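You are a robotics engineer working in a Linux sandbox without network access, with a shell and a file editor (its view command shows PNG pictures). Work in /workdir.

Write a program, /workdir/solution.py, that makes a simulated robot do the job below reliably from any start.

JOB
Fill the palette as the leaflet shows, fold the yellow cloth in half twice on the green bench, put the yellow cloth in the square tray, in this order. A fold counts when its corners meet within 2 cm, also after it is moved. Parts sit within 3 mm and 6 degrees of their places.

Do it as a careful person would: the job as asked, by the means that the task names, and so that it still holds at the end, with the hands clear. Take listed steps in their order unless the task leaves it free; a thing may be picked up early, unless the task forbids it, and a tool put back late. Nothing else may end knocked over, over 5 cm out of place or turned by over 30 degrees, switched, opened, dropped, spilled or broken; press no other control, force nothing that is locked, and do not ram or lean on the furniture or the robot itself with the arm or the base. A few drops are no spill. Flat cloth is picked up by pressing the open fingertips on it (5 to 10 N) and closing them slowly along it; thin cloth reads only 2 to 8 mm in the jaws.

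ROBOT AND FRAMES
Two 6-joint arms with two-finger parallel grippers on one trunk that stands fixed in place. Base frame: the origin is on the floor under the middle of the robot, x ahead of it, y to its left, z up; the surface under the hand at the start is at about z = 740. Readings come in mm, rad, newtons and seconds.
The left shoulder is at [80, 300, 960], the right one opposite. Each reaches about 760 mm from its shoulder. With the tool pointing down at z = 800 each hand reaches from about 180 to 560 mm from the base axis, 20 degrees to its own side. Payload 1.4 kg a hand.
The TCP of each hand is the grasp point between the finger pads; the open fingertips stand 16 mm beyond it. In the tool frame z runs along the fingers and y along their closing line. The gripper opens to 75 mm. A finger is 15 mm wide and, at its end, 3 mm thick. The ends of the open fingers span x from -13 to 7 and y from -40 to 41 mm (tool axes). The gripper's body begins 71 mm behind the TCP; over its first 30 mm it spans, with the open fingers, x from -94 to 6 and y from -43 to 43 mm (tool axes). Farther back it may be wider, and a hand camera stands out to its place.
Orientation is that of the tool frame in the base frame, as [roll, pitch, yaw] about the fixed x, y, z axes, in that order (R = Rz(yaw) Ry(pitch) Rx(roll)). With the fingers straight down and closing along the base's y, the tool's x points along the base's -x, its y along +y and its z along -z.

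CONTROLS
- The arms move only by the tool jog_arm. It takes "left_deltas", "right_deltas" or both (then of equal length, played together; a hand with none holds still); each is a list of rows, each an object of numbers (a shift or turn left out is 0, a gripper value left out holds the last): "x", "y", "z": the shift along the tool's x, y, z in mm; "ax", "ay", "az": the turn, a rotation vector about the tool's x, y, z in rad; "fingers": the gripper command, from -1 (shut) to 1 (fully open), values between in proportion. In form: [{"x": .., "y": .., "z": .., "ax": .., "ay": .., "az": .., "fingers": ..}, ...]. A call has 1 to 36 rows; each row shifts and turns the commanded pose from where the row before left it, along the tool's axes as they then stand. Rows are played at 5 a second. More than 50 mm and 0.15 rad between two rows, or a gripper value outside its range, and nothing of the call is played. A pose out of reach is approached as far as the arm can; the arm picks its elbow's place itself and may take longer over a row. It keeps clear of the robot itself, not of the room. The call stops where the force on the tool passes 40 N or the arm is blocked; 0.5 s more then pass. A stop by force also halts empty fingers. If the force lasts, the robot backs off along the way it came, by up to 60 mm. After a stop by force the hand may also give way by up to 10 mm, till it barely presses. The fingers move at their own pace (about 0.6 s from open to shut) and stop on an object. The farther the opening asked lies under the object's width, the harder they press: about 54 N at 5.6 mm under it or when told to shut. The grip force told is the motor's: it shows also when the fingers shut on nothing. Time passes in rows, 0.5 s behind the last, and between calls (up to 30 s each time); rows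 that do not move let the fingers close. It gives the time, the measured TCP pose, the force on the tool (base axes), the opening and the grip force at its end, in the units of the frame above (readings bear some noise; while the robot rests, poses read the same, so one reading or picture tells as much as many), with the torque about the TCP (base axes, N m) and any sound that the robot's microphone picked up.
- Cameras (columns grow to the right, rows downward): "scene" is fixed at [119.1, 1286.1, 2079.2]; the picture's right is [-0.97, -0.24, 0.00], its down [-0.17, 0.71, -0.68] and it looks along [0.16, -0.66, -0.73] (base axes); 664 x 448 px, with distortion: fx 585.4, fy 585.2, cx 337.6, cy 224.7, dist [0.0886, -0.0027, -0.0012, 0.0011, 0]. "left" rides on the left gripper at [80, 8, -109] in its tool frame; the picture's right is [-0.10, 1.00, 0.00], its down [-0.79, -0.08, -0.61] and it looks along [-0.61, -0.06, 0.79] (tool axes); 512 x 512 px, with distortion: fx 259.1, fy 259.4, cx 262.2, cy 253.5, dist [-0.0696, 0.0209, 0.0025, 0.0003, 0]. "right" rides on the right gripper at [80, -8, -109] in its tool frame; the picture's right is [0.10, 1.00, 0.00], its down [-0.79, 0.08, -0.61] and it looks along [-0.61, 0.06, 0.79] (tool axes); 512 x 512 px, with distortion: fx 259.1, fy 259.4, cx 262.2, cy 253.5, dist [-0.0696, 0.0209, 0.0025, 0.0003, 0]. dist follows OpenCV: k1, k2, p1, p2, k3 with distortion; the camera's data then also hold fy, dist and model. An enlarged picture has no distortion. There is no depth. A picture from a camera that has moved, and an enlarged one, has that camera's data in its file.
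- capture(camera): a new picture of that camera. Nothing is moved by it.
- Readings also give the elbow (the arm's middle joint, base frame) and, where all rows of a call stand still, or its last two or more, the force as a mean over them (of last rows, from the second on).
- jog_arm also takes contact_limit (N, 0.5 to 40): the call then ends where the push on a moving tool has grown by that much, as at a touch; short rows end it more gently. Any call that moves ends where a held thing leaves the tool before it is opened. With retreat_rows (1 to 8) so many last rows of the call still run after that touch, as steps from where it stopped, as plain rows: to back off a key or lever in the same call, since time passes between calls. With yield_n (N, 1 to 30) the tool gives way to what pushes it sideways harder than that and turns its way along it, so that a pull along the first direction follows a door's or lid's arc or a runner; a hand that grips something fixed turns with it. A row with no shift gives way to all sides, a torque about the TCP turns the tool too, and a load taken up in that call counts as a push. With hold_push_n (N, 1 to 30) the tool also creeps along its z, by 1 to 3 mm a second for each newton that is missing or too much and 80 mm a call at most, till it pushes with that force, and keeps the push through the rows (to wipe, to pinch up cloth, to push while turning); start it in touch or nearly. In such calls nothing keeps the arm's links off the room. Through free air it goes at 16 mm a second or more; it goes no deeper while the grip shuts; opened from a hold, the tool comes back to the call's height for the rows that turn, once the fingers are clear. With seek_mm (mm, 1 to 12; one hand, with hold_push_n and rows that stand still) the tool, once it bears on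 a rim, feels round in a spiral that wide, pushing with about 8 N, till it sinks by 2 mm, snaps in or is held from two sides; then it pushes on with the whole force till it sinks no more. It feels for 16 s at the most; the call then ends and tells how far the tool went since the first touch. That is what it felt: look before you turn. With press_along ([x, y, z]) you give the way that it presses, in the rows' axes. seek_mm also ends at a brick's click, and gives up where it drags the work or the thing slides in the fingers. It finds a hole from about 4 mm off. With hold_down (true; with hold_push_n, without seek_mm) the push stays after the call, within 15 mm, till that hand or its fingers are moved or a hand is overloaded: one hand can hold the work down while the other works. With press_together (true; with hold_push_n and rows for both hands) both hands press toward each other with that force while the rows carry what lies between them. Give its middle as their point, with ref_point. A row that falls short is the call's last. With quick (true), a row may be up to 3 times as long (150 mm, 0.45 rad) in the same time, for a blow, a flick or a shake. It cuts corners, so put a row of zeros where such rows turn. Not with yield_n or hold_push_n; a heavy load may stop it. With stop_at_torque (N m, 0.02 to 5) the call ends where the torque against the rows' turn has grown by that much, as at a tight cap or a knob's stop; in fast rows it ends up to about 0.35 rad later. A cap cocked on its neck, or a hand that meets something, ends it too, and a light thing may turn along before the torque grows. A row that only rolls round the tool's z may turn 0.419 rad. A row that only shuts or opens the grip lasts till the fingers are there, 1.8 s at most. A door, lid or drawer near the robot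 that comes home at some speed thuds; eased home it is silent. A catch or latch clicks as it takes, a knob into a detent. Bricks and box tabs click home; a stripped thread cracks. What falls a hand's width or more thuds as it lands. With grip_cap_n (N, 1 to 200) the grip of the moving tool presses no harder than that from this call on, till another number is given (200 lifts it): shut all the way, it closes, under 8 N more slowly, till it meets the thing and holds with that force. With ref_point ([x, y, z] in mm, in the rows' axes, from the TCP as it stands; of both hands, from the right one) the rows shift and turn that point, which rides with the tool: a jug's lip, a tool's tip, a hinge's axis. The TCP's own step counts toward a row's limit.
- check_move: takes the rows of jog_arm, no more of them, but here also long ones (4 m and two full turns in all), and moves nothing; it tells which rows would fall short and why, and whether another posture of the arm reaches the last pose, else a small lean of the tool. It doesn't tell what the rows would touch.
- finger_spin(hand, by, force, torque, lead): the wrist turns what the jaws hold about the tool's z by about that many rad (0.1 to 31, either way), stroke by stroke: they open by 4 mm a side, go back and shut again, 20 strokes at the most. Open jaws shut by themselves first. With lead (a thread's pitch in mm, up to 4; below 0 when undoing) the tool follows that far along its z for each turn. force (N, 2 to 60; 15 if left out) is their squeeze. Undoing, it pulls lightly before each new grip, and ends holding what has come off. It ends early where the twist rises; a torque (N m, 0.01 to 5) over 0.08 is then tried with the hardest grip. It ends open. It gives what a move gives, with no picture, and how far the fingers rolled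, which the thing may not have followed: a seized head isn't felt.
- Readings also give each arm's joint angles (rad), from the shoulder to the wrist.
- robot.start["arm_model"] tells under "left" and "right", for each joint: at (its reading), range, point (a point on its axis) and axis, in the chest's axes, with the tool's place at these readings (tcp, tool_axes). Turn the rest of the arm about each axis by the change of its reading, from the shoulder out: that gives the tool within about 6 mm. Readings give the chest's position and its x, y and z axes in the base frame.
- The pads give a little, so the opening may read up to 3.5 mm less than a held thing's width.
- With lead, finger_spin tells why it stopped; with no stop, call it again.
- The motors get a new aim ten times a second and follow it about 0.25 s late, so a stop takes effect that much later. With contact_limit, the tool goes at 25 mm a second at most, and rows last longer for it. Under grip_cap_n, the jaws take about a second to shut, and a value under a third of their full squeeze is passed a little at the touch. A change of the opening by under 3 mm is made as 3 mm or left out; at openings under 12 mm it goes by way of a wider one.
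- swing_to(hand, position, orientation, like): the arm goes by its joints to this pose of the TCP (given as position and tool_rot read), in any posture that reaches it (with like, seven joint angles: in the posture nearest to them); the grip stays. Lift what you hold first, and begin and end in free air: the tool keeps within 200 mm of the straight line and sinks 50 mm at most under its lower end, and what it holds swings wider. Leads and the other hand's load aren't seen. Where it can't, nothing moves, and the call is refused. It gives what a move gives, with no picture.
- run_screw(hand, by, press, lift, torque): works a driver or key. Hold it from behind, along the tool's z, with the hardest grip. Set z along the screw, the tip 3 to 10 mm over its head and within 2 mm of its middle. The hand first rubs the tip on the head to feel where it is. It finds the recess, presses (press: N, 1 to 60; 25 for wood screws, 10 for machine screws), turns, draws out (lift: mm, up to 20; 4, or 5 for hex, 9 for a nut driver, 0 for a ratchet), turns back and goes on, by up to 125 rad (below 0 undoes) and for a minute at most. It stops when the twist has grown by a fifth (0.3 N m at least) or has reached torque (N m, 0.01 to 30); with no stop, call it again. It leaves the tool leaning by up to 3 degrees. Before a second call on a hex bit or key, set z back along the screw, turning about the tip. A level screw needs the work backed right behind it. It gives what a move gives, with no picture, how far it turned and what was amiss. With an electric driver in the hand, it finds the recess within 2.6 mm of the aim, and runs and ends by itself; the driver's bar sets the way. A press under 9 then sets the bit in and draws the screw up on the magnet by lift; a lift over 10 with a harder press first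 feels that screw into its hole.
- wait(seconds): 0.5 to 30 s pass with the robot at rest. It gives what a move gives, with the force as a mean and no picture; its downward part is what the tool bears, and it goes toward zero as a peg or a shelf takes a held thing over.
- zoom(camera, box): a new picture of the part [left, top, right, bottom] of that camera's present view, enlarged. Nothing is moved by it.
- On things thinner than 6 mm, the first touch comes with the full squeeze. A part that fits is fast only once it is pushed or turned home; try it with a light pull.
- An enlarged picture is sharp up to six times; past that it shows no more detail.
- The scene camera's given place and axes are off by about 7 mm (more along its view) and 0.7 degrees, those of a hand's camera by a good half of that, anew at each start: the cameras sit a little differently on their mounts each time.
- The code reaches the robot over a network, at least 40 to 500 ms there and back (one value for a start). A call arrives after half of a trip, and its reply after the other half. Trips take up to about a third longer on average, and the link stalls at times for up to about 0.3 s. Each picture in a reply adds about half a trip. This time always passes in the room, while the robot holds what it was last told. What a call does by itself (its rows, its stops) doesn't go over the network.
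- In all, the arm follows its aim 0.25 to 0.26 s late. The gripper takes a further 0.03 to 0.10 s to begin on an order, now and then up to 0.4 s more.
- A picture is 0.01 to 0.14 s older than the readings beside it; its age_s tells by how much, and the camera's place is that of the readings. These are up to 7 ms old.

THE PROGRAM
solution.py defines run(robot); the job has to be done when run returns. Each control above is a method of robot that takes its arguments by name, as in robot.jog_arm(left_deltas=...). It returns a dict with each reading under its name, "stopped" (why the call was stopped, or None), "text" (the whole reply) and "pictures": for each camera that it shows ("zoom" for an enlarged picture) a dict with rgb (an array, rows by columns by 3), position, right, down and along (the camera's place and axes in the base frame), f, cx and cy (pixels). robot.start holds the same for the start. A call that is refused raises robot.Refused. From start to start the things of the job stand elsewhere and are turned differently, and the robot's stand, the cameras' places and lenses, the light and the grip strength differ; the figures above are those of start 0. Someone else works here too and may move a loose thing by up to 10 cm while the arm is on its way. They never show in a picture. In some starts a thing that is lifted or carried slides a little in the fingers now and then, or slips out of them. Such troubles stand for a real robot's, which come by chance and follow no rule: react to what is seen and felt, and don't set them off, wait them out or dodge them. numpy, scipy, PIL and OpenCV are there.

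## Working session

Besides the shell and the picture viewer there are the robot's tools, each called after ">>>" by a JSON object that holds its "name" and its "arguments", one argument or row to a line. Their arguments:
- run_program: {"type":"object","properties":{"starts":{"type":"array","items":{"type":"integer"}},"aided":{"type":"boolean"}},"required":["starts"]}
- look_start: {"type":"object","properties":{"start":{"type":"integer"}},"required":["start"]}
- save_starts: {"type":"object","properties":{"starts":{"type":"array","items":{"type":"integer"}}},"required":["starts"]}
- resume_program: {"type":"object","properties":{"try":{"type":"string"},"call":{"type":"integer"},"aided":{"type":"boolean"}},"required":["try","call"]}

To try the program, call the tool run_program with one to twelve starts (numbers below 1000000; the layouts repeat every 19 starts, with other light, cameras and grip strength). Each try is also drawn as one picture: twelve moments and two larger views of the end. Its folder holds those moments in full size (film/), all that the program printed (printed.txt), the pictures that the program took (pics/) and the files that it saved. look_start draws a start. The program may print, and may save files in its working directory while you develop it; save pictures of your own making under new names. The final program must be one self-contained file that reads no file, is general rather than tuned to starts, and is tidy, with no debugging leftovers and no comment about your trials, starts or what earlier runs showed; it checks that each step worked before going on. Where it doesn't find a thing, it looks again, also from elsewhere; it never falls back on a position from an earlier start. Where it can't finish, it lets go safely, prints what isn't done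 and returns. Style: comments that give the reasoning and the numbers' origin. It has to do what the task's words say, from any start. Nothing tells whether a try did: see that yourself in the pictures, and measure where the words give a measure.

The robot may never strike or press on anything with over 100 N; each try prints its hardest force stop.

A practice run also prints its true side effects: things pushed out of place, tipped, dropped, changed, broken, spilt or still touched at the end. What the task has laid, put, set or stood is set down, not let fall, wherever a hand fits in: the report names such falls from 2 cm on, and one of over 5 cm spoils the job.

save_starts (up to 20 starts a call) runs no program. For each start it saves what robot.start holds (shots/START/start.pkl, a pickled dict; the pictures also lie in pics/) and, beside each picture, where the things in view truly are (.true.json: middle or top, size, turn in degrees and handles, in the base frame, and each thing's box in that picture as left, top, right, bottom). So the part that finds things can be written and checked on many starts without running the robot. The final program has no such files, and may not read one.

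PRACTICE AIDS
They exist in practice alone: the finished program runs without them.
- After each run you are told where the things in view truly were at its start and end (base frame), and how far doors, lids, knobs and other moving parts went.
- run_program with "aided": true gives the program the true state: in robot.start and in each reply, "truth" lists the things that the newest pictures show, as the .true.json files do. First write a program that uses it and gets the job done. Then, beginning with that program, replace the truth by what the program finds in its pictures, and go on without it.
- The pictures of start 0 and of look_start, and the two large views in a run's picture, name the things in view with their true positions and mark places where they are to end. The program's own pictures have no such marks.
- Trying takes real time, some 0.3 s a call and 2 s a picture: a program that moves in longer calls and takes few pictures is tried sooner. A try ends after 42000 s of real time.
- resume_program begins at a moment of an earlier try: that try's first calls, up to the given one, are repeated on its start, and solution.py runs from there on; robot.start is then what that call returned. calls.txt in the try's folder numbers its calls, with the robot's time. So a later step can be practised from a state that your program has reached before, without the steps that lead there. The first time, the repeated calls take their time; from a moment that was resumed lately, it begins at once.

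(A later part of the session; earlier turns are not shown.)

```bash
cd /workdir; cat src/10_base.py
```

```text
import cv2
import numpy as np
from scipy import ndimage
from scipy.optimize import least_squares
from scipy.spatial.transform import Rotation

# Lengths are in mm and angles in rad. A pose is a 4 x 4 matrix in the base frame.
DEG = np.pi / 180
UP = np.array([0.0, 0.0, 1.0])
BENCH = 740.0  # height of the bench top; the calibration takes it as its datum


class GiveUp(Exception):
    """A step can't be done."""


class Disturbed(Exception):
    """A move didn't run as planned; the step has to look again and start over."""


# ------------------------------------------------------------------ geometry

def rot_x(a):
    c, s = np.cos(a), np.sin(a)
    return np.array([[1, 0, 0], [0, c, -s], [0, s, c]])


def rot_y(a):
    c, s = np.cos(a), np.sin(a)
    return np.array([[c, 0, s], [0, 1, 0], [-s, 0, c]])


def rot_z(a):
    c, s = np.cos(a), np.sin(a)
    return np.array([[c, -s, 0], [s, c, 0], [0, 0, 1]])


def rot(vector):
    return cv2.Rodrigues(np.array(vector, float))[0]


def rot_vector(R):
    return Rotation.from_matrix(R).as_rotvec()


def pose(p=(0, 0, 0), R=np.eye(3)):
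    T = np.eye(4)
    T[:3, :3], T[:3, 3] = R, p
    return T


def inverse(T):
    return pose(-T[:3, :3].T @ T[:3, 3], T[:3, :3].T)


def apply(T, points):
    return np.asarray(points, float) @ T[:3, :3].T + T[:3, 3]


def shifted(T, by):
    return pose(T[:3, 3] + by, T[:3, :3])


def norm(v):
    return np.linalg.norm(v, axis=-1)


def unit(v):
    v = np.asarray(v, float)
    return v / np.maximum(norm(v), 1e-9)[..., None]


def heading(v):
    return np.arctan2(v[1], v[0])


def level(angle):
    """The level unit vector with that heading."""
    return np.array([np.cos(angle), np.sin(angle), 0.0])


def wrap(angle):
    return (angle + np.pi) % (2 * np.pi) - np.pi


def at_height(xy, z):
    return np.array([xy[0], xy[1], z], float)


def hand_down(yaw, lean=0.0, toward=None):
    """Fingers down with the camera looking along `yaw`, then leant so that they point `toward` a heading."""
    toward = yaw if toward is None else toward
    return rot_z(toward) @ rot_y(-lean) @ rot_z(yaw - toward) @ rot_y(np.pi)


# ------------------------------------------------------------------ the arms

# Link lengths of robot.start["arm_model"], brought to zero angles. Joints: base yaw, three
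# parallel pitches, wrist yaw, roll. The left arm is the mirror image of the right one.
UPPER_ARM, FOREARM, WRIST, SHOULDER_OUT = 264.0, np.array([-60.0, 0, 245.0]), 74.0, 20.0
WRIST_TO_TCP = np.array([44.0, 0, 166.3])
# The joints' ranges; the elbow's begins where the arm is straight (0.24 rad).
JOINT_LOW = np.array([-2.5, -1.53, 0.30, -1.53, -1.53, -2.05])
JOINT_HIGH = np.array([2.5, 2.05, 3.05, 1.53, 1.53, 2.05])
ROW_MM, ROW_RAD, CALL_ROWS = 45.0, 0.135, 36  # just inside the limits of jog_arm
ROW_JOINT = 0.16  # what a joint follows in one row without falling behind
JAW = 75.0
# What the calibration expects of an arm (see Arm.set_errors), and the spread about it.
USUAL_ERRORS = np.r_[np.zeros(6), np.array([0.3, 0.1, 0.9]) * DEG, np.zeros(9)]
ERROR_SPREAD = np.r_[np.array([0.7, 0.6, 0.6, 2.0, 2.0, 3.0, 0.3, 0.3, 0.3]) * DEG,
                     np.full(3, 4.0), np.full(3, 0.4 * DEG), np.full(3, 4.0)]
# Outermost points of a hand (tool axes): open fingertips, finger roots, body, camera, wrist motors.
HAND = np.array([[x, side * y, z] for side in (-1, 1) for x, y, z in
                 [(6, 40, 16), (-4, 40, 16), (10, 68, -68), (-94, 68, -68), (98, 22, -95), (98, 22, -130),
                  (-95, 45, -170), (5, 45, -170), (-95, 45, -280), (5, 45, -280)]], float)


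class Arm:
    """Kinematics of one arm, and the map between the poses that are read and the true ones."""

    def __init__(self, name, start):
        self.name = name
        self.side = 1 if name == "left" else -1
        self.base = np.array([60.0, 300.0 * self.side, 960.0])
        self.update(start)
        self.aim = self.read                # the commanded pose, in the terms of the readings
        self.opening = self.width           # the commanded opening
        self.given_mount = inverse(self.read) @ camera_pose(start["pictures"][name])
        self.white_balance = np.ones(3, np.float32)
        self.set_errors(USUAL_ERRORS)

    def update(self, reply):
        turn = Rotation.from_euler("xyz", reply[self.name + "_tool_rot"]).as_matrix()
        self.read = pose(reply[self.name + "_position"], turn)
        self.width = reply[self.name + "_gripper_width"]
        self.force = np.array(reply[self.name + "_ft_force"])

    def set_errors(self, errors):
        """Six joint zero errors, three sags, the camera's shift and turn, and the TCP's error amid its work space."""
        self.errors = errors
        middle = self.joints(pose(self.base + [330, 0, -160], hand_down(0)))
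        self.offset = errors[15:18] + (self.forward(middle) - self.forward(middle + self.bend(middle)))[:3, 3]
        self.mount = pose(self.given_mount[:3, 3] + errors[9:12], rot(errors[12:15]) @ self.given_mount[:3, :3])

    def bend(self, q):
        """How far the links stand from their motors: a zero error, and a sag that grows with the lever."""
        upper, fore, hand = np.sin(q[1]), np.sin(q[1] + q[2] - 0.24), np.sin(q[1] + q[2] + q[3])
        levers = [0, upper + 0.6 * fore + 0.2 * hand - 0.8, fore + 0.3 * hand - 0.9, hand, 0, 0]
        return self.errors[:6] + np.r_[0, self.errors[6:9], 0, 0] * levers

    def forward(self, q):
        pitch = np.cumsum(q[1:4])
        wrist = (rot_y(pitch[0]) @ UP * UPPER_ARM + rot_y(pitch[1]) @ FOREARM
                 + rot_y(pitch[2]) @ UP * WRIST + [SHOULDER_OUT, 0, 0])
        R = rot_z(q[0]) @ rot_y(pitch[2]) @ rot_x(q[4]) @ rot_z(q[5])
        return pose(self.base + rot_z(q[0]) @ wrist + R @ WRIST_TO_TCP, R)

    def joints(self, T):
        """The elbow-up joint angles of a pose; too far away, they are those of the straight arm."""
        wrist = T[:3, 3] - T[:3, :3] @ WRIST_TO_TCP - self.base
        yaw = heading(wrist)
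        M = rot_z(-yaw) @ T[:3, :3]
        pitch = np.arctan2(M[0, 2], M[2, 2]) % (2 * np.pi)
        out = norm(wrist[:2]) - SHOULDER_OUT - WRIST * np.sin(pitch)
        up = wrist[2] - WRIST * np.cos(pitch)
        fore = norm(FOREARM)
        bow = np.arccos(np.clip((out ** 2 + up ** 2 - UPPER_ARM ** 2 - fore ** 2) / (2 * UPPER_ARM * fore), -1, 1))
        shoulder = np.arctan2(out, up) - np.arctan2(fore * np.sin(bow), UPPER_ARM + fore * np.cos(bow))
        elbow = bow + np.arctan2(-FOREARM[0], FOREARM[2])
        return np.array([yaw, shoulder, elbow, pitch - shoulder - elbow,
                         -np.arcsin(np.clip(M[1, 2], -1, 1)), np.arctan2(M[1, 0], M[1, 1])])

    def true_of(self, read):
        q = self.joints(read)
        return shifted(self.forward(q + self.bend(q)), self.offset)

    def motors_for(self, T):
        q = self.joints(shifted(T, -self.offset))
        return q - self.bend(q - self.bend(q))

    def slack(self, T):
        """How far (rad) the nearest joint is from its end at a true pose; below 0 it is out of reach."""
        q = self.joints(shifted(T, -self.offset))
        if q[2] < JOINT_LOW[2]:
            return -1.0
        q = q - self.bend(q)
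        return min((q - JOINT_LOW).min(), (JOINT_HIGH - q).min())

    @property
    def pose(self):
        return self.true_of(self.read)

    @property
    def goal(self):
        """The true pose that the present command stands for."""
        return self.true_of(self.aim)

    def between(self, start, q_end, share):
        """A straight line for the TCP, with the turn of a move by joints, which never winds the wrist up."""
        q_start = self.joints(start)
        by_joints = self.forward(q_start + share * (q_end - q_start))
        straight = pose((1 - share) * start[:3, 3] + share * self.forward(q_end)[:3, 3], by_joints[:3, :3])
        for part in np.linspace(1, 0, 11):
            T = shifted(by_joints, part * (straight[:3, 3] - by_joints[:3, 3]))
            q = self.joints(T)
            if np.all(q > JOINT_LOW) and np.all(q < JOINT_HIGH):
                break
        return T


class Rig:
    """The robot: moves in true poses, and pictures with true camera poses."""

    def __init__(self, robot):
        self.robot = robot
        self.left, self.right = Arm("left", robot.start), Arm("right", robot.start)
        self.arms = (self.left, self.right)

    def other(self, arm):
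        return self.right if arm is self.left else self.left

    def take(self, reply):
        for arm in self.arms:
            arm.update(reply)
        return reply

    def wait(self, seconds=0.5):
        self.take(self.robot.wait(seconds=seconds))

    def send(self, rows, **options):
        """Plays rows ({arm: list}); gives why they were stopped, or None."""
        for first in range(0, len(next(iter(rows.values()))), CALL_ROWS):
            deltas = {arm.name + "_deltas": part[first:first + CALL_ROWS] for arm, part in rows.items()}
            reply = self.take(self.robot.jog_arm(**deltas, **options))
            if reply["stopped"] or "out of reach" in reply["text"]:
                return reply["stopped"] or "the hand fell short"
        return None

    def play(self, paths, step=ROW_MM, opening=None, loaded=False, **options):
        """Moves the arms together through true poses ({arm: [poses]}), `step` mm a row at most.

        `loaded` tells that the hands are meant to end held back by something.
        """
        aims = {arm: [arm.aim] for arm in paths}
        for ends in zip(*paths.values()):
            if any(arm.slack(T) < 0 for arm, T in zip(paths, ends)):
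                raise Disturbed("a pose is out of reach")
            goals = [arm.motors_for(T) for arm, T in zip(paths, ends)]
            count = 1
            while True:
                legs = [[aims[arm][-1]] + [arm.between(aims[arm][-1], q, (i + 1) / count) for i in range(count)]
                        for arm, q in zip(paths, goals)]
                steps = [inverse(a) @ b for leg in legs for a, b in zip(leg, leg[1:])]
                turns = [np.abs(np.diff([arm.joints(T) for T in leg], axis=0)).max() for arm, leg in zip(paths, legs)]
                excess = max(max(norm(d[:3, 3]) / step, norm(rot_vector(d[:3, :3])) / ROW_RAD) for d in steps)
                excess = max(excess, min(max(turns) / ROW_JOINT, 30 / count))
                if excess <= 1:
                    break
                count = int(np.ceil(count * excess))
            for arm, leg in zip(paths, legs):
                aims[arm] += leg[1:]
        rows = {}
        for arm, chain in aims.items():
            if opening is not None:
                arm.opening = opening
            steps = [inverse(a) @ b for a, b in zip(chain, chain[1:])]
            rows[arm] = [dict(zip(("x", "y", "z", "ax", "ay", "az", "fingers"),
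                                  map(float, [*d[:3, 3], *rot_vector(d[:3, :3]), finger_command(arm.opening)])))
                         for d in steps]
        stopped = self.send(rows, **options)
        for arm, chain in aims.items():
            # The robot doesn't tell its command, and shifts it at stops and after pressing. In free
            # air the tool rests within 5 mm of it, so the readings draw the belief back.
            miss = inverse(chain[-1]) @ arm.read
            share = 1.0 if stopped else 0.0 if loaded else 1.0 if norm(miss[:3, 3]) > 7 else 0.4
            arm.aim = chain[-1] @ pose(share * miss[:3, 3], rot(share * rot_vector(miss[:3, :3])))
        return stopped

    def move_both(self, paths, **options):
        stopped = self.play(paths, **options)
        if stopped:
            raise Disturbed(stopped)

    def move(self, arm, *path, **options):
        self.move_both({arm: list(path)}, **options)

    def settle(self, goals, within=1.5, tries=4):
        """Takes out what the joints' friction leaves between the hands and their poses ({arm: pose})."""
        for _ in range(tries):
            off = {arm: [T] for arm, T in goals.items() if norm(T[:3, 3] - arm.pose[:3, 3]) > within}
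            if not off:
                return
            for arm in off:
                arm.aim = arm.read
            self.move_both(off)

    def fingers(self, arms, opening, rows=1, **options):
        """Brings the jaws to an opening, evenly over so many rows."""
        steps = {arm: [{"fingers": finger_command(w)} for w in np.linspace(arm.opening, opening, rows + 1)[1:]] for arm in arms}
        for arm in arms:
            arm.opening = opening
        return self.send(steps, **options)

    def look(self, arm, box=None):
        """A picture of a hand's camera, enlarged to a box of its pixels if one is given."""
        for _ in range(4):
            if box is None:
                picture = self.robot.capture(camera=arm.name)["pictures"][arm.name]
            else:
                picture = self.robot.zoom(camera=arm.name, box=[int(v) for v in box])["pictures"]["zoom"]
            before, arm.read = arm.read, camera_pose(picture) @ inverse(arm.given_mount)
            # A picture is older than its pose, so it only counts if the arm has been at rest.
            if norm(arm.read[:3, 3] - before[:3, 3]) < 0.6:
                break
        return View(picture, arm)


def finger_command(opening):
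    return float(np.clip(2 * opening / JAW - 1, -1, 1))


def camera_pose(picture):
    axes = np.column_stack([picture["right"], picture["down"], picture["along"]])
    return pose(picture["position"], Rotation.from_matrix(axes).as_matrix())
```

```bash
cd /workdir; cat src/20_view.py src/30_calib.py
```

```text
# ------------------------------------------------------------------ pictures

# A finger as two convex parts (tool axes, y from its pad outward), and the outline of the hand's
# body as its camera sees it; both measured on pictures of one hand taken by the other.
FINGER = [np.array([[6, 0, 16], [6, 2.5, 16], [-4, 0, 16], [-4, 2.5, 16], [8, 0, -10], [8, 6.5, -10],
                    [-25, 0, -10], [-25, 6.5, -10]], float),
          np.array([[8, 0, -10], [8, 6.5, -10], [-25, 0, -10], [-25, 6.5, -10], [10, 0, -68], [10, 30, -68],
                    [-85, 0, -68], [-85, 30, -68]], float)]
BODY_OUTLINE = np.array([[x, y, z] for x in (6, -85) for y in (-58, 58) for z in (-72, -115)], float)


class View:
    """A picture of a hand's camera with its lens and its true pose."""

    def __init__(self, picture, arm):
        self.rgb = picture["rgb"]
        self.focal = np.array([picture["f"], picture.get("fy", picture["f"])], float)
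        self.centre = np.array([picture["cx"], picture["cy"]], float)
        self.dist = np.array(picture.get("dist", np.zeros(5)), float)
        self.arm, self.read, self.width = arm, arm.read, arm.width
        self.colour = self.rgb * arm.white_balance

    @property
    def pose(self):
        return self.arm.true_of(self.read) @ self.arm.mount

    def pixels(self, local):
        """Pixels of points that are given in the camera's frame."""
        depth = np.maximum(local[..., 2], 1.0)
        x, y = local[..., 0] / depth, local[..., 1] / depth
        k1, k2, p1, p2, k3 = self.dist
        r = np.minimum(x * x + y * y, 4.0)
        gain = 1 + r * (k1 + r * (k2 + r * k3))
        bent = [x * gain + 2 * p1 * x * y + p2 * (r + 2 * x * x), y * gain + p1 * (r + 2 * y * y) + 2 * p2 * x * y]
        return np.stack(bent, -1) * self.focal + self.centre

    def project(self, points):
        return self.pixels(apply(inverse(self.pose), points))

    def local_rays(self, pixels):
        K = np.array([[self.focal[0], 0, self.centre[0]], [0, self.focal[1], self.centre[1]], [0, 0, 1]])
        flat = cv2.undistortPointsIter(np.array(pixels, float).reshape(-1, 1, 2), K, self.dist, None, None,
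                                       (cv2.TERM_CRITERIA_COUNT, 12, 0)).reshape(-1, 2)
        return np.column_stack([flat, np.ones(len(flat))]).reshape(np.shape(pixels)[:-1] + (3,))

    def on_plane(self, pixels, z):
        T = self.pose
        rays = self.local_rays(pixels) @ T[:3, :3].T
        return T[:3, 3] + rays * (z - T[2, 3]) / np.minimum(rays[..., 2:], -0.05)

    def inside(self, pixels, margin=2):
        return np.all((pixels > margin) & (pixels < np.array(self.rgb.shape[1::-1]) - 1 - margin), axis=-1)

    def silhouette(self, local, margin):
        """Mask of the convex hull of points in the camera's frame, grown by `margin` pixels."""
        mask = np.zeros(self.rgb.shape[:2], np.uint8)
        hull = cv2.convexHull(np.clip(self.pixels(local), -5000, 5000).round().astype(np.int32))
        cv2.fillConvexPoly(mask, hull, 1)
        cv2.polylines(mask, [hull], True, 1, max(1, int(round(2 * margin))))
        return mask > 0

    def clear_of_hand(self, margin=1.5):
        """Mask of the pixels that the camera's own hand doesn't hide; the margin is in mm."""
        to_camera = inverse(self.arm.mount)
        parts = [BODY_OUTLINE] + [(part + [0, self.width / 2, 0]) * [1, side, 1] for part in FINGER for side in (-1, 1)]
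        return ~np.any([self.silhouette(apply(to_camera, part), margin * self.focal[0] / 140) for part in parts], axis=0)

    def from_above(self, image, grid, z):
        """An image of this view as it lies on a level plane; 0 where the view doesn't reach."""
        pixels = self.project(grid.points(z)).astype(np.float32)
        return cv2.remap(image.astype(np.float32), pixels[..., 0], pixels[..., 1], cv2.INTER_LINEAR)


class Grid:
    """A map of the bench: columns run along the base's x, rows along its y."""

    def __init__(self, low, high, cell):
        self.low, self.cell = np.array(low[:2], float), cell
        self.shape = tuple(np.ceil((np.array(high[:2]) - self.low) / cell).astype(int)[::-1] + 1)

    def points(self, z):
        rows, columns = np.indices(self.shape)
        return np.dstack([self.low[0] + columns * self.cell, self.low[1] + rows * self.cell, np.full(self.shape, z)])

    def place(self, cells):
        """Base x, y of (column, row)."""
        return self.low + np.asarray(cells, float) * self.cell

    def cells(self, points):
        return (np.asarray(points, float)[..., :2] - self.low) / self.cell

    def sample(self, image, points):
        return sample(image, self.cells(points))


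def sample(image, pixels):
    return ndimage.map_coordinates(np.asarray(image, np.float32), [pixels[..., 1], pixels[..., 0]], order=1, mode="nearest")


def blur(image, sigma):
    return cv2.GaussianBlur(np.asarray(image, np.float32), (0, 0), sigma)


def rectangle_edges(middle, half, z, spacing):
    """Points along a level rectangle's sides, clear of its corners, and their outward normals."""
    points, normals = [], []
    for axis in (0, 1):
        for sign in (-1, 1):
            span = half[1 - axis] - 2
            for along in np.linspace(-span, span, max(2, int(2 * span / spacing))):
                normal = np.eye(3)[axis] * sign
                points.append(at_height(middle, z) + normal * half[axis] + np.eye(3)[1 - axis] * along)
                normals.append(normal)
    return np.array(points), np.array(normals)


def find_edges(image, pixels, directions, reach):
    """The steepest rise along each direction within `reach` pixels: its offset and its height."""
    span = np.arange(-reach - 1, reach + 1.01, 0.5)
    values = sample(image, pixels[:, None] + directions[:, None] * span[:, None])
    rise, middle = values[:, 4:] - values[:, :-4], span[2:-2]
    peak, each = np.clip(rise.argmax(1), 1, rise.shape[1] - 2), np.arange(len(pixels))
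    before, top, after = rise[each, peak - 1], rise[each, peak], rise[each, peak + 1]
    fraction = np.clip(0.5 * (before - after) / np.minimum(before - 2 * top + after, -1e-6), -1, 1)
    return middle[peak] + 0.5 * fraction, top


def fit_edges(view, image, T, points, normals, reaches, least_rise, usable=None, prior=None):
    """Refines a thing's pose T in the camera's frame, till its edges lie where the image rises along their normals.

    `prior` holds the tolerated shifts and turns of the first guess, in the thing's axes. Gives
    the pose and, for each point, whether an edge was found there.
    """
    tangents = np.cross(normals, UP)
    guess = T
    for reach in reaches:
        pixels = view.pixels(apply(T, points))
        across = unit(view.pixels(apply(T, points + tangents)) - pixels)[:, ::-1] * [1, -1]
        across *= np.sign(((view.pixels(apply(T, points + normals)) - pixels) * across).sum(1))[:, None]
        offset, rise = find_edges(image, pixels, across, reach)
        seen = (rise > least_rise) & view.inside(pixels)
        if usable is not None:
            seen &= sample(usable, pixels) > 0.99
        if seen.sum() < 8:
            return guess, np.zeros(len(points), bool)
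        target = pixels + across * offset[:, None]

        def misses(change):
            moved = T @ pose(change[:3], rot(change[3:]))
            return ((view.pixels(apply(moved, points)) - target) * across).sum(1)

        for _ in range(4):
            miss = misses(np.zeros(6))
            slopes = np.column_stack([(misses(1e-4 * e) - miss) / 1e-4 for e in np.eye(6)])
            weights = seen / (1 + (miss / (reach / 5)) ** 2)
            gone = inverse(guess) @ T
            hold = np.full(6, 1e-6) if prior is None else 1 / np.square(prior)
            change = -np.linalg.solve(slopes.T @ (slopes * weights[:, None]) + np.diag(hold),
                                      slopes.T @ (weights * miss) + hold * np.r_[gone[:3, 3], rot_vector(gone[:3, :3])])
            T = T @ pose(change[:3], rot(change[3:]))
    return T, seen & (np.abs(misses(np.zeros(6))) < 0.4 * reaches[-1])


# ------------------------------------------------------------------ the palette, and the calibration on it

# The palette's frame lies in the middle of its top, with x toward the mixing dishes. Its
# measures were taken from enlarged pictures; a well has 0.8 mm of play on each side of a pan.
PALETTE_HALF, PALETTE_TOP = (100.0, 60.0), BENCH + 16
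WELL_HALF, WELL_DEPTH = (13.8, 19.8), 8.5
WELLS = np.array([[x, y, 0.0] for y in (32, -32) for x in (-77, -43, -9, 25)])
PAN = np.array([26.0, 38.0, 18.0])
CORNERS = np.array([[-1, -1], [1, -1], [1, 1], [-1, 1]], float)
PALETTE_CORNERS = np.column_stack([CORNERS * PALETTE_HALF, np.zeros(4)])


def box_points(size):
    """Corners of a box whose frame lies in the middle of its top."""
    return np.array([[*(corner * size[:2] / 2), z] for corner in CORNERS for z in (0, -size[2])])


def match_shape(image, grid, shape, reach, yaws):
    """Where a turned template fits a map best: its score and pose. shape(x, y) gives its weights."""
    span = np.arange(-np.ceil(reach / grid.cell), np.ceil(reach / grid.cell) + 1) * grid.cell
    X, Y = np.meshgrid(span, span)
    best = (-np.inf, None)
    for yaw in yaws:
        weights = shape(X * np.cos(yaw) + Y * np.sin(yaw), Y * np.cos(yaw) - X * np.sin(yaw)).astype(np.float32)
        score = cv2.filter2D(image.astype(np.float32), -1, weights, borderType=cv2.BORDER_CONSTANT)
        row, column = np.unravel_index(score.argmax(), score.shape)
        if score[row, column] > best[0]:
            best = (score[row, column], pose(at_height(grid.place([column, row]), 0), rot_z(yaw)))
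    return best


def within(x, y, half, middle=(0, 0)):
    return (abs(x - middle[0]) < half[0]) & (abs(y - middle[1]) < half[1])


def fit_palette(view, guess, filled=(), hidden=None, rough=False):
    """The palette's pose in the camera's frame from its edges, or None; `filled` wells hold a pan.

    A `rough` fit also finds the camera's tilt and height; otherwise these are trusted.
    """
    T = inverse(view.pose) @ guess
    scale = view.focal[0] / norm(T[:3, 3])  # pixels a mm
    # Blue tells the china best from both the green bench and the dark wells.
    image, usable = blur(view.colour[..., 2], 0.7), view.clear_of_hand()
    if hidden is not None:
        usable &= ~hidden
    for index in filled:
        usable &= ~view.silhouette(apply(T, box_points(PAN * [1, 1, 0.55]) + WELLS[index] + UP * 10), 2 * scale)
    outline, outward = rectangle_edges((0, 0), PALETTE_HALF, 0, 5)
    parts = [(outline, -outward)] + [rectangle_edges(well, WELL_HALF, 0, 3) for i, well in enumerate(WELLS) if i not in filled]
    points, normals = (np.vstack(part) for part in zip(*parts))
    last = max(2.5, 1.2 * scale)
    prior = [8, 8, 8, 3 * DEG, 3 * DEG, 8 * DEG] if rough else [4, 4, 1.5, 0.2 * DEG, 0.2 * DEG, 3 * DEG]
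    T, found = fit_edges(view, image, T, points, normals, np.geomspace((10 if rough else 5) * scale + 1, last, 5), 12, usable, prior)
    pixels = view.pixels(apply(T, points))
    open_points = view.inside(pixels) & (sample(usable, pixels) > 0.99)
    return T if found.sum() >= max(25, 0.75 * open_points.sum()) else None


def search_palette(view, filled=(), near=None):
    """The palette's pose in the camera's frame, or None; searched anywhere or `near` a pose."""
    def shape(x, y):
        body = within(x, y, PALETTE_HALF)
        wells = [within(x, y, WELL_HALF, well) for well in WELLS]
        china = body & ~np.any(wells, axis=0)
        dark = np.any([within(x, y, np.add(PALETTE_HALF, 10)) & ~body] + [w for i, w in enumerate(wells) if i not in filled], axis=0)
        return china / china.sum() - dark / dark.sum()

    if near is None:
        grid, yaws = Grid((100, -300), (800, 800), 3.0), np.arange(0, 360, 4) * DEG
    else:
        grid, yaws = Grid(near[:2, 3] - 250, near[:2, 3] + 250, 3.0), heading(near[:3, 0]) + np.arange(-42, 43, 3) * DEG
    # In blue the china is about twice as bright as the bench and the wells, whatever the light.
    blue, clear = blur(view.colour[..., 2], 0.8), view.clear_of_hand()
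    contrast = np.log(np.clip(blue / np.median(blue[clear]), 0.7, 2.5)) * clear
    score, guess = match_shape(view.from_above(contrast, grid, PALETTE_TOP), grid, shape, 132, yaws)
    return fit_palette(view, shifted(guess, UP * PALETTE_TOP), filled, rough=True) if score > 0.15 else None


def fingertips(views):
    """Rays (camera frame, at depth 1) to the open fingertips, with the side they are on.

    In the median of pictures from many poses the dark fingers stand before an even ground.
    """
    view, rays, fine = views[0], [], 4
    bright = np.median([each.colour.max(2) for each in views], axis=0).astype(np.float32)
    for side in (-1, 1):
        tip = apply(inverse(view.arm.given_mount), TIP + [0, side * (JAW / 2 + 1), 0])
        half = 22  # pixels; the camera may sit up to 10 mm off
        left, top = view.pixels(tip).round().astype(int) - half
        window = cv2.resize(bright[top:top + 3 * half, left:left + 2 * half], None, fx=fine, fy=fine, interpolation=cv2.INTER_CUBIC)
        dark, light = np.percentile(window[-half * fine:], 15), np.percentile(window[:half * fine], 30)
        labels, _ = ndimage.label(window < (dark + light) / 2)
        rows, columns = np.nonzero(labels == np.bincount(labels[-1], minlength=2)[1:].argmax() + 1)
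        if light > 1.3 * dark and rows.size and rows.min() > 0:
            end = np.array([columns[rows <= rows.min() + fine].mean() + 0.5, rows.min()]) / fine - 0.5
            rays.append((side, view.local_rays(end + [left, top])))
    return rays


TIP = np.array([5.5, 0, 16.0])  # the corner of a fingertip that ends its outline in the hand's camera


def hand_is_clear(arm, T, floor, margin=0.08):
    """Whether the arm reaches T with all of the hand above `floor` and clear of the robot's chest plate."""
    points = apply(T, HAND)
    by_chest = (points[:, 0] < 155) & (points[:, 2] < 1100)
    return arm.slack(T) > margin and points[:, 2].min() > floor and not by_chest.any()


def camera_on(arm, R, target, distance, ray=(0.0, -0.42)):
    """The TCP pose, turned as R, whose camera has `target` at that distance along a ray (x, y at depth 1)."""
    return pose(target - R @ apply(arm.mount, unit([*ray, 1]) * distance), R)


def calibration_poses(arm, palette, count):
    """Poses that see all the palette and, together, tell most about the arm's errors."""
    rng = np.random.default_rng(0)
    errors, candidates = arm.errors, []
    toward_palette = heading(palette[:3, 3] - arm.base)
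    for _ in range(4000):
        R = hand_down(toward_palette + rng.uniform(-1.7, 1.7), rng.uniform(0, 0.9), rng.uniform(-np.pi, np.pi))
        T = camera_on(arm, R, palette[:3, 3], rng.uniform(220, 400), (rng.uniform(-0.5, 0.5), rng.uniform(-0.6, -0.35)))
        seen = apply(inverse(T @ arm.mount) @ palette, PALETTE_CORNERS)
        rays = seen[:, :2] / seen[:, 2:]
        steep = unit(apply(T, arm.mount[:3, 3]) - palette[:3, 3])[2] > 0.6
        if (steep and np.abs(rays).max() < 0.92 and rays[:, 1].max() < -0.16 and hand_is_clear(arm, T, BENCH + 100, 0.15)
                and apply(T, HAND)[:, 0].max() < palette[0, 3] + 300):
            read = arm.forward(arm.motors_for(T))
            seen_as = inverse(arm.true_of(read) @ arm.mount) @ palette
            slopes = []
            for change in np.diag(ERROR_SPREAD) * 0.01:
                arm.set_errors(errors + change)
                slopes.append(sighting_miss(arm, read, palette, seen_as) / 0.01)
            arm.set_errors(errors)
            slopes += [sighting_miss(arm, read, moved_palette(palette, change), seen_as) / 0.01
                       for change in np.diag(PALETTE_SPREAD) * 0.01]
            candidates.append((T, np.array(slopes) @ np.array(slopes).T))
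            if len(candidates) == 120:
                break
    known, chosen = np.eye(len(ERROR_SPREAD) + len(PALETTE_SPREAD)), []
    for _ in range(min(count, len(candidates))):
        T, gain = candidates.pop(int(np.argmax([np.linalg.slogdet(known + gain)[1] for _, gain in candidates])))
        known += gain
        chosen.append(T)
    # Steep views come first: they are the ones that can be read while the camera's tilt is still unknown.
    return sorted(chosen, key=lambda T: unit(palette[:3, 3] - apply(T, arm.mount[:3, 3]))[2])


PALETTE_SPREAD = np.array([30.0, 30.0, 1.0, 10 * DEG])


def moved_palette(palette, change):
    return pose(palette[:3, 3] + change[:3], rot_z(change[3]) @ palette[:3, :3])


def sighting_miss(arm, read, palette, seen_as):
    """How badly the model explains a sighting, in units of the joints' play (0.7 mm, 0.25 degrees)."""
    expected = inverse(arm.true_of(read) @ arm.mount) @ palette
    return np.r_[(expected[:3, 3] - seen_as[:3, 3]) / 0.7, rot_vector(expected[:3, :3].T @ seen_as[:3, :3]) / (0.25 * DEG)]


def lying_flat(T, z):
    return pose(at_height(T[:3, 3], z), rot_z(heading(T[:3, 0])))


def adjust(arms, sightings, tips):
    """Fits the arms' errors and the palette's pose to all sightings (view, palette in its frame)."""
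    first = lying_flat(sightings[0][0].pose @ sightings[0][1], PALETTE_TOP)
    size = len(ERROR_SPREAD)

    def misses(x):
        palette = moved_palette(first, x[-4:] * PALETTE_SPREAD)
        parts = []
        for index, arm in enumerate(arms):
            arm.set_errors(USUAL_ERRORS + x[index * size:(index + 1) * size] * ERROR_SPREAD)
            for side, ray in tips.get(arm, []):
                tip = apply(inverse(arm.mount), TIP + [0, side * (JAW / 2 + 1), 0])
                parts.append((tip - ray * tip[2])[:2] / 0.25)
        parts += [sighting_miss(view.arm, view.read, palette, seen_as) for view, seen_as in sightings]
        # Large misses count less, so that one wrong sighting can't bend the fit.
        data = np.concatenate(parts)
        return np.r_[data / (1 + (data / 3) ** 2) ** 0.25, x]

    x = least_squares(misses, np.zeros(size * len(arms) + 4), method="lm", xtol=1e-4, ftol=1e-5).x
    misses(x)
    return moved_palette(first, x[-4:] * PALETTE_SPREAD)


def parked(arm):
    """A pose out to the arm's own side, where it is in no picture's and no move's way."""
    return pose([230, arm.side * 520, 1000], hand_down(arm.side * 0.6))


def first_sighting(rig):
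    """Looks down on the bench from one place after another, till the palette shows."""
    for place in ([310, 330, 1000], [380, 200, 990], [380, 460, 990], [240, 330, 1020], [330, 60, 960]):
        rig.move(rig.left, pose(place, hand_down(0)))
        view = rig.look(rig.left)
        seen_as = search_palette(view)
        if seen_as is not None:
            return view, seen_as
    raise GiveUp("the palette is nowhere to be seen")


def balance_white(arm, sightings):
    """Takes a camera's colour cast out, with the china between the rows of wells as the known white."""
    spine = np.array([[x, 0, 0] for x in range(-90, 40, 5)], float)
    colours = np.vstack([np.column_stack([sample(view.rgb[..., c], view.pixels(apply(seen_as, spine))) for c in range(3)])
                         for view, seen_as in sightings if view.arm is arm])
    colours = colours[colours.max(1) <= max(245, np.percentile(colours.max(1), 20))]
    arm.white_balance = np.median(colours[:, 1:2] / colours, axis=0).astype(np.float32)


def calibrate(rig):
    """Learns the true poses of both hands and their cameras from pictures of the palette; gives its pose."""
    for _ in range(3):
        rig.move(rig.right, parked(rig.right))
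        sightings, views, tips = [first_sighting(rig)], [], {}
        palette = adjust(rig.arms, sightings, tips)
        for arm in rig.arms:
            for T in calibration_poses(arm, palette, 7):
                rig.play({arm: [T]})
                views.append(rig.look(arm))
                seen_as = search_palette(views[-1], near=palette)
                if seen_as is not None:
                    sightings.append((views[-1], seen_as))
                    palette = adjust(rig.arms, sightings, tips)
            tips[arm] = fingertips([view for view in views if view.arm is arm])
            rig.move(arm, parked(arm))
        # The early pictures were read with the errors unknown; now they are read again.
        sightings = [(view, fit_palette(view, palette, rough=True)) for view in views]
        sightings = [(view, seen_as) for view, seen_as in sightings if seen_as is not None]
        if min(sum(view.arm is arm for view, _ in sightings) for arm in rig.arms) >= 5:
            palette = adjust(rig.arms, sightings, tips)
            # Misses of twice the joints' play mean that the palette was moved meanwhile.
            if np.std([sighting_miss(view.arm, view.read, palette, seen_as) for view, seen_as in sightings]) < 2:
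                for arm in rig.arms:
                    balance_white(arm, sightings)
                return palette
    raise GiveUp("the pictures of the palette don't agree")
```

```bash
cd /workdir; cat src/40_pans.py; cat mk.sh; cat exp/dev.py; cat exp/off.py
```

```text
# ------------------------------------------------------------------ finding the pans

# What the leaflet shows: the wells' colours in the order of WELLS (the far row first, each row
# ending at the mixing dishes), and the order of its numbered steps.
WELL_COLOURS = ["yellow", "orange", "red", "purple", "blue", "green", "brown", "black"]
STEPS = ["orange", "yellow", "purple", "red", "green", "blue", "black", "brown"]
# A pan's frame lies in the middle of its white top; the paint is a slab on that.
PAINT_HALF = np.array([11.5, 17.5])
PAINT = box_points(np.r_[2 * PAINT_HALF, 1.0]) + UP
BOARD = BENCH + 9  # top of the board that some pans stand on
# The paints under white light: hue in degrees, and saturation.
PAINTS = {"red": (0, 0.70), "brown": (21, 0.60), "orange": (24, 0.75), "yellow": (50, 0.80),
          "green": (130, 0.48), "blue": (226, 0.66), "purple": (280, 0.52)}


def hue_and_saturation(colour):
    hsv = cv2.cvtColor(np.asarray(colour, np.float32).reshape(-1, 1, 3), cv2.COLOR_RGB2HSV).reshape(np.shape(colour))
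    return hsv[..., 0], hsv[..., 1]


def paint_masks(view):
    """Masks that may hold a paint, with the paints' name; the limits vary, since the light does."""
    colour = blur(view.colour, 0.8)
    hue, saturation = hue_and_saturation(colour)
    for name, (middle, usual) in PAINTS.items():
        in_hue = np.abs((hue - middle + 180) % 360 - 180) < (18 if middle > 90 else 10)
        for share in (0.62, 0.8):
            yield name, in_hue & (saturation > share * usual)
    grey = np.ptp(colour, axis=2) < 8 + 0.06 * colour[..., 1]
    for limit in (60, 85, 115, 150):
        yield "black", grey & (colour[..., 1] < limit)


def sharp_outline(view, contour, inner):
    """Points where the picture leaves the colour `inner`, near a convex contour."""
    hull = cv2.convexHull(contour)[:, 0].astype(float)
    closed = np.vstack([hull, hull[:1]])
    run = np.r_[0, np.cumsum(norm(np.diff(closed, axis=0)))]
    points = np.column_stack([np.interp(np.linspace(0, run[-1], 80, endpoint=False), run, closed[:, k]) for k in (0, 1)])
    outward = unit(np.roll(points, -2, axis=0) - np.roll(points, 2, axis=0))[:, ::-1] * [1, -1]
    outward *= np.sign(((points - points.mean(0)) * outward).sum(1))[:, None]
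    offset, _ = find_edges(blur(norm(view.colour - inner), 0.6), points, outward, max(2.0, run[-1] / 130))
    return points + outward * offset[:, None]


def outline_misses(view, T, model, outline):
    """How far (mm) points of an outline lie outside that of a convex body at T in the camera's frame."""
    hull = cv2.convexHull(view.pixels(apply(T, model)).astype(np.float32), returnPoints=False)[:, 0]
    corners = view.pixels(apply(T, model))[hull]
    outward = unit(np.roll(corners, -1, axis=0) - corners)[:, ::-1] * [1, -1]
    return (outline @ outward.T - (corners * outward).sum(1)).max(1) * T[2, 3] / view.focal[0]


def fit_outline(view, guess, model, outline, level_only=False):
    """The pose (base frame) at which a body has that outline, and the mean miss in mm."""
    to_camera = inverse(view.pose)

    def moved(x):
        x = np.array([x[0], x[1], 0, 0, 0, x[2]]) if level_only else x
        return pose(guess[:3, 3] + x[:3], rot(x[3:] / 20) @ guess[:3, :3])

    def misses(x):
        return outline_misses(view, to_camera @ moved(x - 100), model, outline)

    fit = least_squares(misses, np.full(3 if level_only else 6, 100.0), loss="soft_l1", f_scale=0.15, diff_step=1e-5, max_nfev=40)
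    return moved(fit.x - 100), np.minimum(np.abs(fit.fun), 2).mean()


def tilt(T):
    return np.arccos(np.clip(T[2, 2], -1, 1))


def paint_pose(view, outline):
    """The pose of the pan whose paint has that outline, and the mean miss."""
    quad = cv2.convexHull(outline.astype(np.float32))
    for slack in np.arange(0.01, 0.2, 0.01):
        corners = cv2.approxPolyDP(quad, slack * cv2.arcLength(quad, True), True)[:, 0]
        if len(corners) <= 4:
            break
    if len(corners) != 4:
        return None, np.inf
    # Which sides are the long ones, and which way the face slopes, is settled by the best fit.
    fits = []
    for first in (0, 1):
        rays = view.local_rays(np.roll(corners[::-1], first, axis=0))[:, :2].copy()
        flat = np.column_stack([CORNERS * PAINT_HALF, np.zeros(4)])
        for turn, shift in zip(*cv2.solvePnPGeneric(flat, rays, np.eye(3), None, flags=cv2.SOLVEPNP_IPPE)[1:3]):
            if np.isfinite(turn).all():
                fits.append(fit_outline(view, view.pose @ pose(shift[:, 0], rot(turn[:, 0])), PAINT, outline))
    return min(fits, key=lambda fit: fit[1], default=(None, np.inf))


def paint_patches(view):
    """Four-sided patches of a paint's colour and about its size: (name, outline)."""
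    clear, found = view.clear_of_hand(0), []
    for name, mask in paint_masks(view):
        mask = cv2.morphologyEx(mask.astype(np.uint8), cv2.MORPH_OPEN, np.ones((3, 3), np.uint8))
        for contour in cv2.findContours(mask, cv2.RETR_LIST, cv2.CHAIN_APPROX_NONE)[0]:
            area, middle = cv2.contourArea(contour), contour[:, 0].mean(0)
            if area < 40 or area < 0.9 * cv2.contourArea(cv2.convexHull(contour)) or not view.inside(contour[:, 0]).all():
                continue
            scale = view.focal[0] / apply(inverse(view.pose), view.on_plane(middle, BENCH + 25))[2]  # pixels a mm
            if not 150 < area / scale ** 2 < 1500 or not sample(clear, middle[None])[0] or not sample(mask, middle[None])[0]:
                continue
            if all(norm(middle - outline.mean(0)) > 6 * scale for _, outline in found):
                inner = np.median(view.colour[cv2.drawContours(np.zeros_like(mask), [contour], 0, 1, -1) > 0], axis=0)
                outline = sharp_outline(view, contour, inner)
                rim = outline + unit(outline - middle) * max(1.0, 0.9 * scale)
                white = np.percentile(sample(view.colour.min(2), rim), 75)
                # Brown is a dark orange, and black a dark grey: both are told by the white beside them.
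                if name in ("brown", "orange"):
                    name = "orange" if inner[0] > 0.92 * white else "brown"
                if white > 1.5 * inner.min():
                    found.append((name, outline))
                    PROBE.append((name, inner, white))
    return found
#!/bin/sh
# dev build: sources + dev helpers + experiment
cd /workdir; cat src/[1-8]*.py exp/dev.py "$@" > solution.py; python3 -m py_compile solution.py


# ---- dev helpers
import pickle,time,os,traceback
np.set_printoptions(precision=1,suppress=True,linewidth=200)
LOG=[]; TAG=['']; TRUTH={}
class Spy:
    def __init__(s,robot): s.r=robot; s.start=robot.start; s.Refused=robot.Refused; s.time=robot.start.get('time',0); s.note(robot.start); s.last=robot.start
    def note(s,r):
        for t in r.get('truth') or []:
            if 'centre' in t: TRUTH[t['name']]=t
        s.time=r.get('time',s.time); s.last=r
        if 'time' in r: s.reading=r
    def __getattr__(s,n):
        f=getattr(s.r,n)
        def g(**k):
            s.calls=s.__dict__.get('calls',0)+1
            r=f(**k); s.note(r)
            odd=[x for x in r if len(x)>22 and 'joint' not in x and 'times' not in x]
            if odd or r.get('stopped'): note('  call',s.calls,n,r.get('stopped'),[(x,r[x]) for x in odd])
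            return r
        return g
_look=Rig.look
def look(self,arm,box=None):
    v=_look(self,arm,box)
    LOG.append(dict(cam=arm.name,tag=TAG[0],pic=dict(rgb=v.rgb,f=v.focal[0],fy=v.focal[1],cx=v.centre[0],cy=v.centre[1],dist=v.dist),read=v.read,width=v.width,errors=arm.errors.copy(),given=arm.given_mount,wb=arm.white_balance,
        truth={k:dict(t) for k,t in TRUTH.items()},time=self.robot.time,call=self.robot.__dict__.get('calls',0),poses={a.name:a.pose for a in self.arms},widths={a.name:a.width for a in self.arms}))
    v.index=len(LOG)-1
    return v
Rig.look=look
def save(**k): pickle.dump(LOG,open('log.pkl','wb')); pickle.dump(k,open('state.pkl','wb'))
def true_pose(name):
    t=TRUTH[name]; return pose(t['centre'],rot_z(t['yaw']*DEG))
START=int(os.path.basename(os.getcwd()).split('start')[-1].split('_')[0]) if 'start' in os.path.basename(os.getcwd()) else -1
def setup(robot,fresh=False):
    "rig with the calibration cached for this start"
    robot=Spy(robot); f=f'/workdir/cal/{START}.pkl'
    if os.path.exists(f) and not fresh:
        c=pickle.load(open(f,'rb'))
        if 'left' not in robot.start.get('pictures',{}) or 'right' not in robot.start['pictures']:
            robot.start=dict(robot.wait(seconds=.5)); robot.start['pictures']=c['pics']
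        rig=Rig(robot)
        for a in rig.arms: a.given_mount=c[a.name]['given']; a.set_errors(c[a.name]['errors']); a.white_balance=c[a.name]['wb']
        return rig,c['pal']
    rig=Rig(robot); TAG[0]='cal'; pal=calibrate(rig)
    pics={n:{k:v for k,v in robot.start['pictures'][n].items() if k!='rgb'} for n in ('left','right')}
    c={a.name:dict(given=a.given_mount,errors=a.errors,wb=a.white_balance) for a in rig.arms}|dict(pal=pal,pics=pics)
    pickle.dump(c,open('cal.pkl','wb'))
    try: pickle.dump(c,open(f,'wb'))
    except Exception as e: print('cannot cache',e)
    return rig,pal
def scene(rig,box=None,tag=None):
    p=(rig.robot.capture(camera='scene')['pictures']['scene'] if box is None else rig.robot.zoom(camera='scene',box=box)['pictures']['zoom'])
    LOG.append(dict(cam='scene',tag=tag or TAG[0],pic=p,truth={k:dict(t) for k,t in TRUTH.items()},time=rig.robot.time,call=rig.robot.calls))
def scene_at(rig,p,size=500,tag=None):
    c=rig.robot.start['pictures'].get('scene') or pickle.load(open(f'/workdir/shots/{START}/start.pkl','rb'))['pictures']['scene']
    q=apply(inverse(camera_pose(c)),p); u=q[:2]/q[2]*c['f']+[c['cx'],c['cy']]; h=size/2/q[2]*c['f']
    u=np.clip(u,h,[664-h,448-h]); scene(rig,[int(u[0]-h),int(u[1]-h),int(u[0]+h),int(u[1]+h)],tag)
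def own(): return np.array(TRUTH['yellow cloth']['own_corners'])
def run(robot):
    t0=time.time(); rig=None
    try:
        rig,pal=setup(robot); main(rig,pal)
    except Exception as e:
        tb=traceback.extract_tb(e.__traceback__); print('EXC',repr(e)[:150],[(f.name,f.lineno) for f in tb][1:])
    finally:
        save(**STATE); print('real',round(time.time()-t0),rig and rig.robot.time)
STATE={}
def note(*a): print(*a,file=open('notes.txt','a'))
"offline helpers"
import sys,glob,os
sys.path.insert(0,'/workdir/exp'); from sheet import sheet
for f in sorted(glob.glob('/workdir/src/[1-8]*.py')): exec(compile(open(f).read(),f,'exec'))
import pickle,time
np.set_printoptions(precision=1,suppress=True,linewidth=200)
def load(run):
    run=run if os.path.exists(run) else '/workdir/runs/'+run
    L=pickle.load(open(f'{run}/log.pkl','rb')); S=pickle.load(open(f'{run}/state.pkl','rb')); return L,S
_st=pickle.load(open('/workdir/shots/0/start.pkl','rb'))
def mkarm(l):
    a=Arm(l['cam'],_st); a.given_mount=l['given']; e=np.r_[l['errors'],np.zeros(len(USUAL_ERRORS)-len(l['errors']))]; a.set_errors(e); a.white_balance=l['wb']; return a
def mkview(l,a=None):
    a=a or mkarm(l); a.read=l['read']; a.width=l['width']; return View(l['pic'],a)
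def bgr(v): return np.ascontiguousarray(v.colour.clip(0,255).astype('u1')[:,:,::-1])
def truth_pose(t): return pose(t['centre'],rot_z(t['yaw']*DEG))
```

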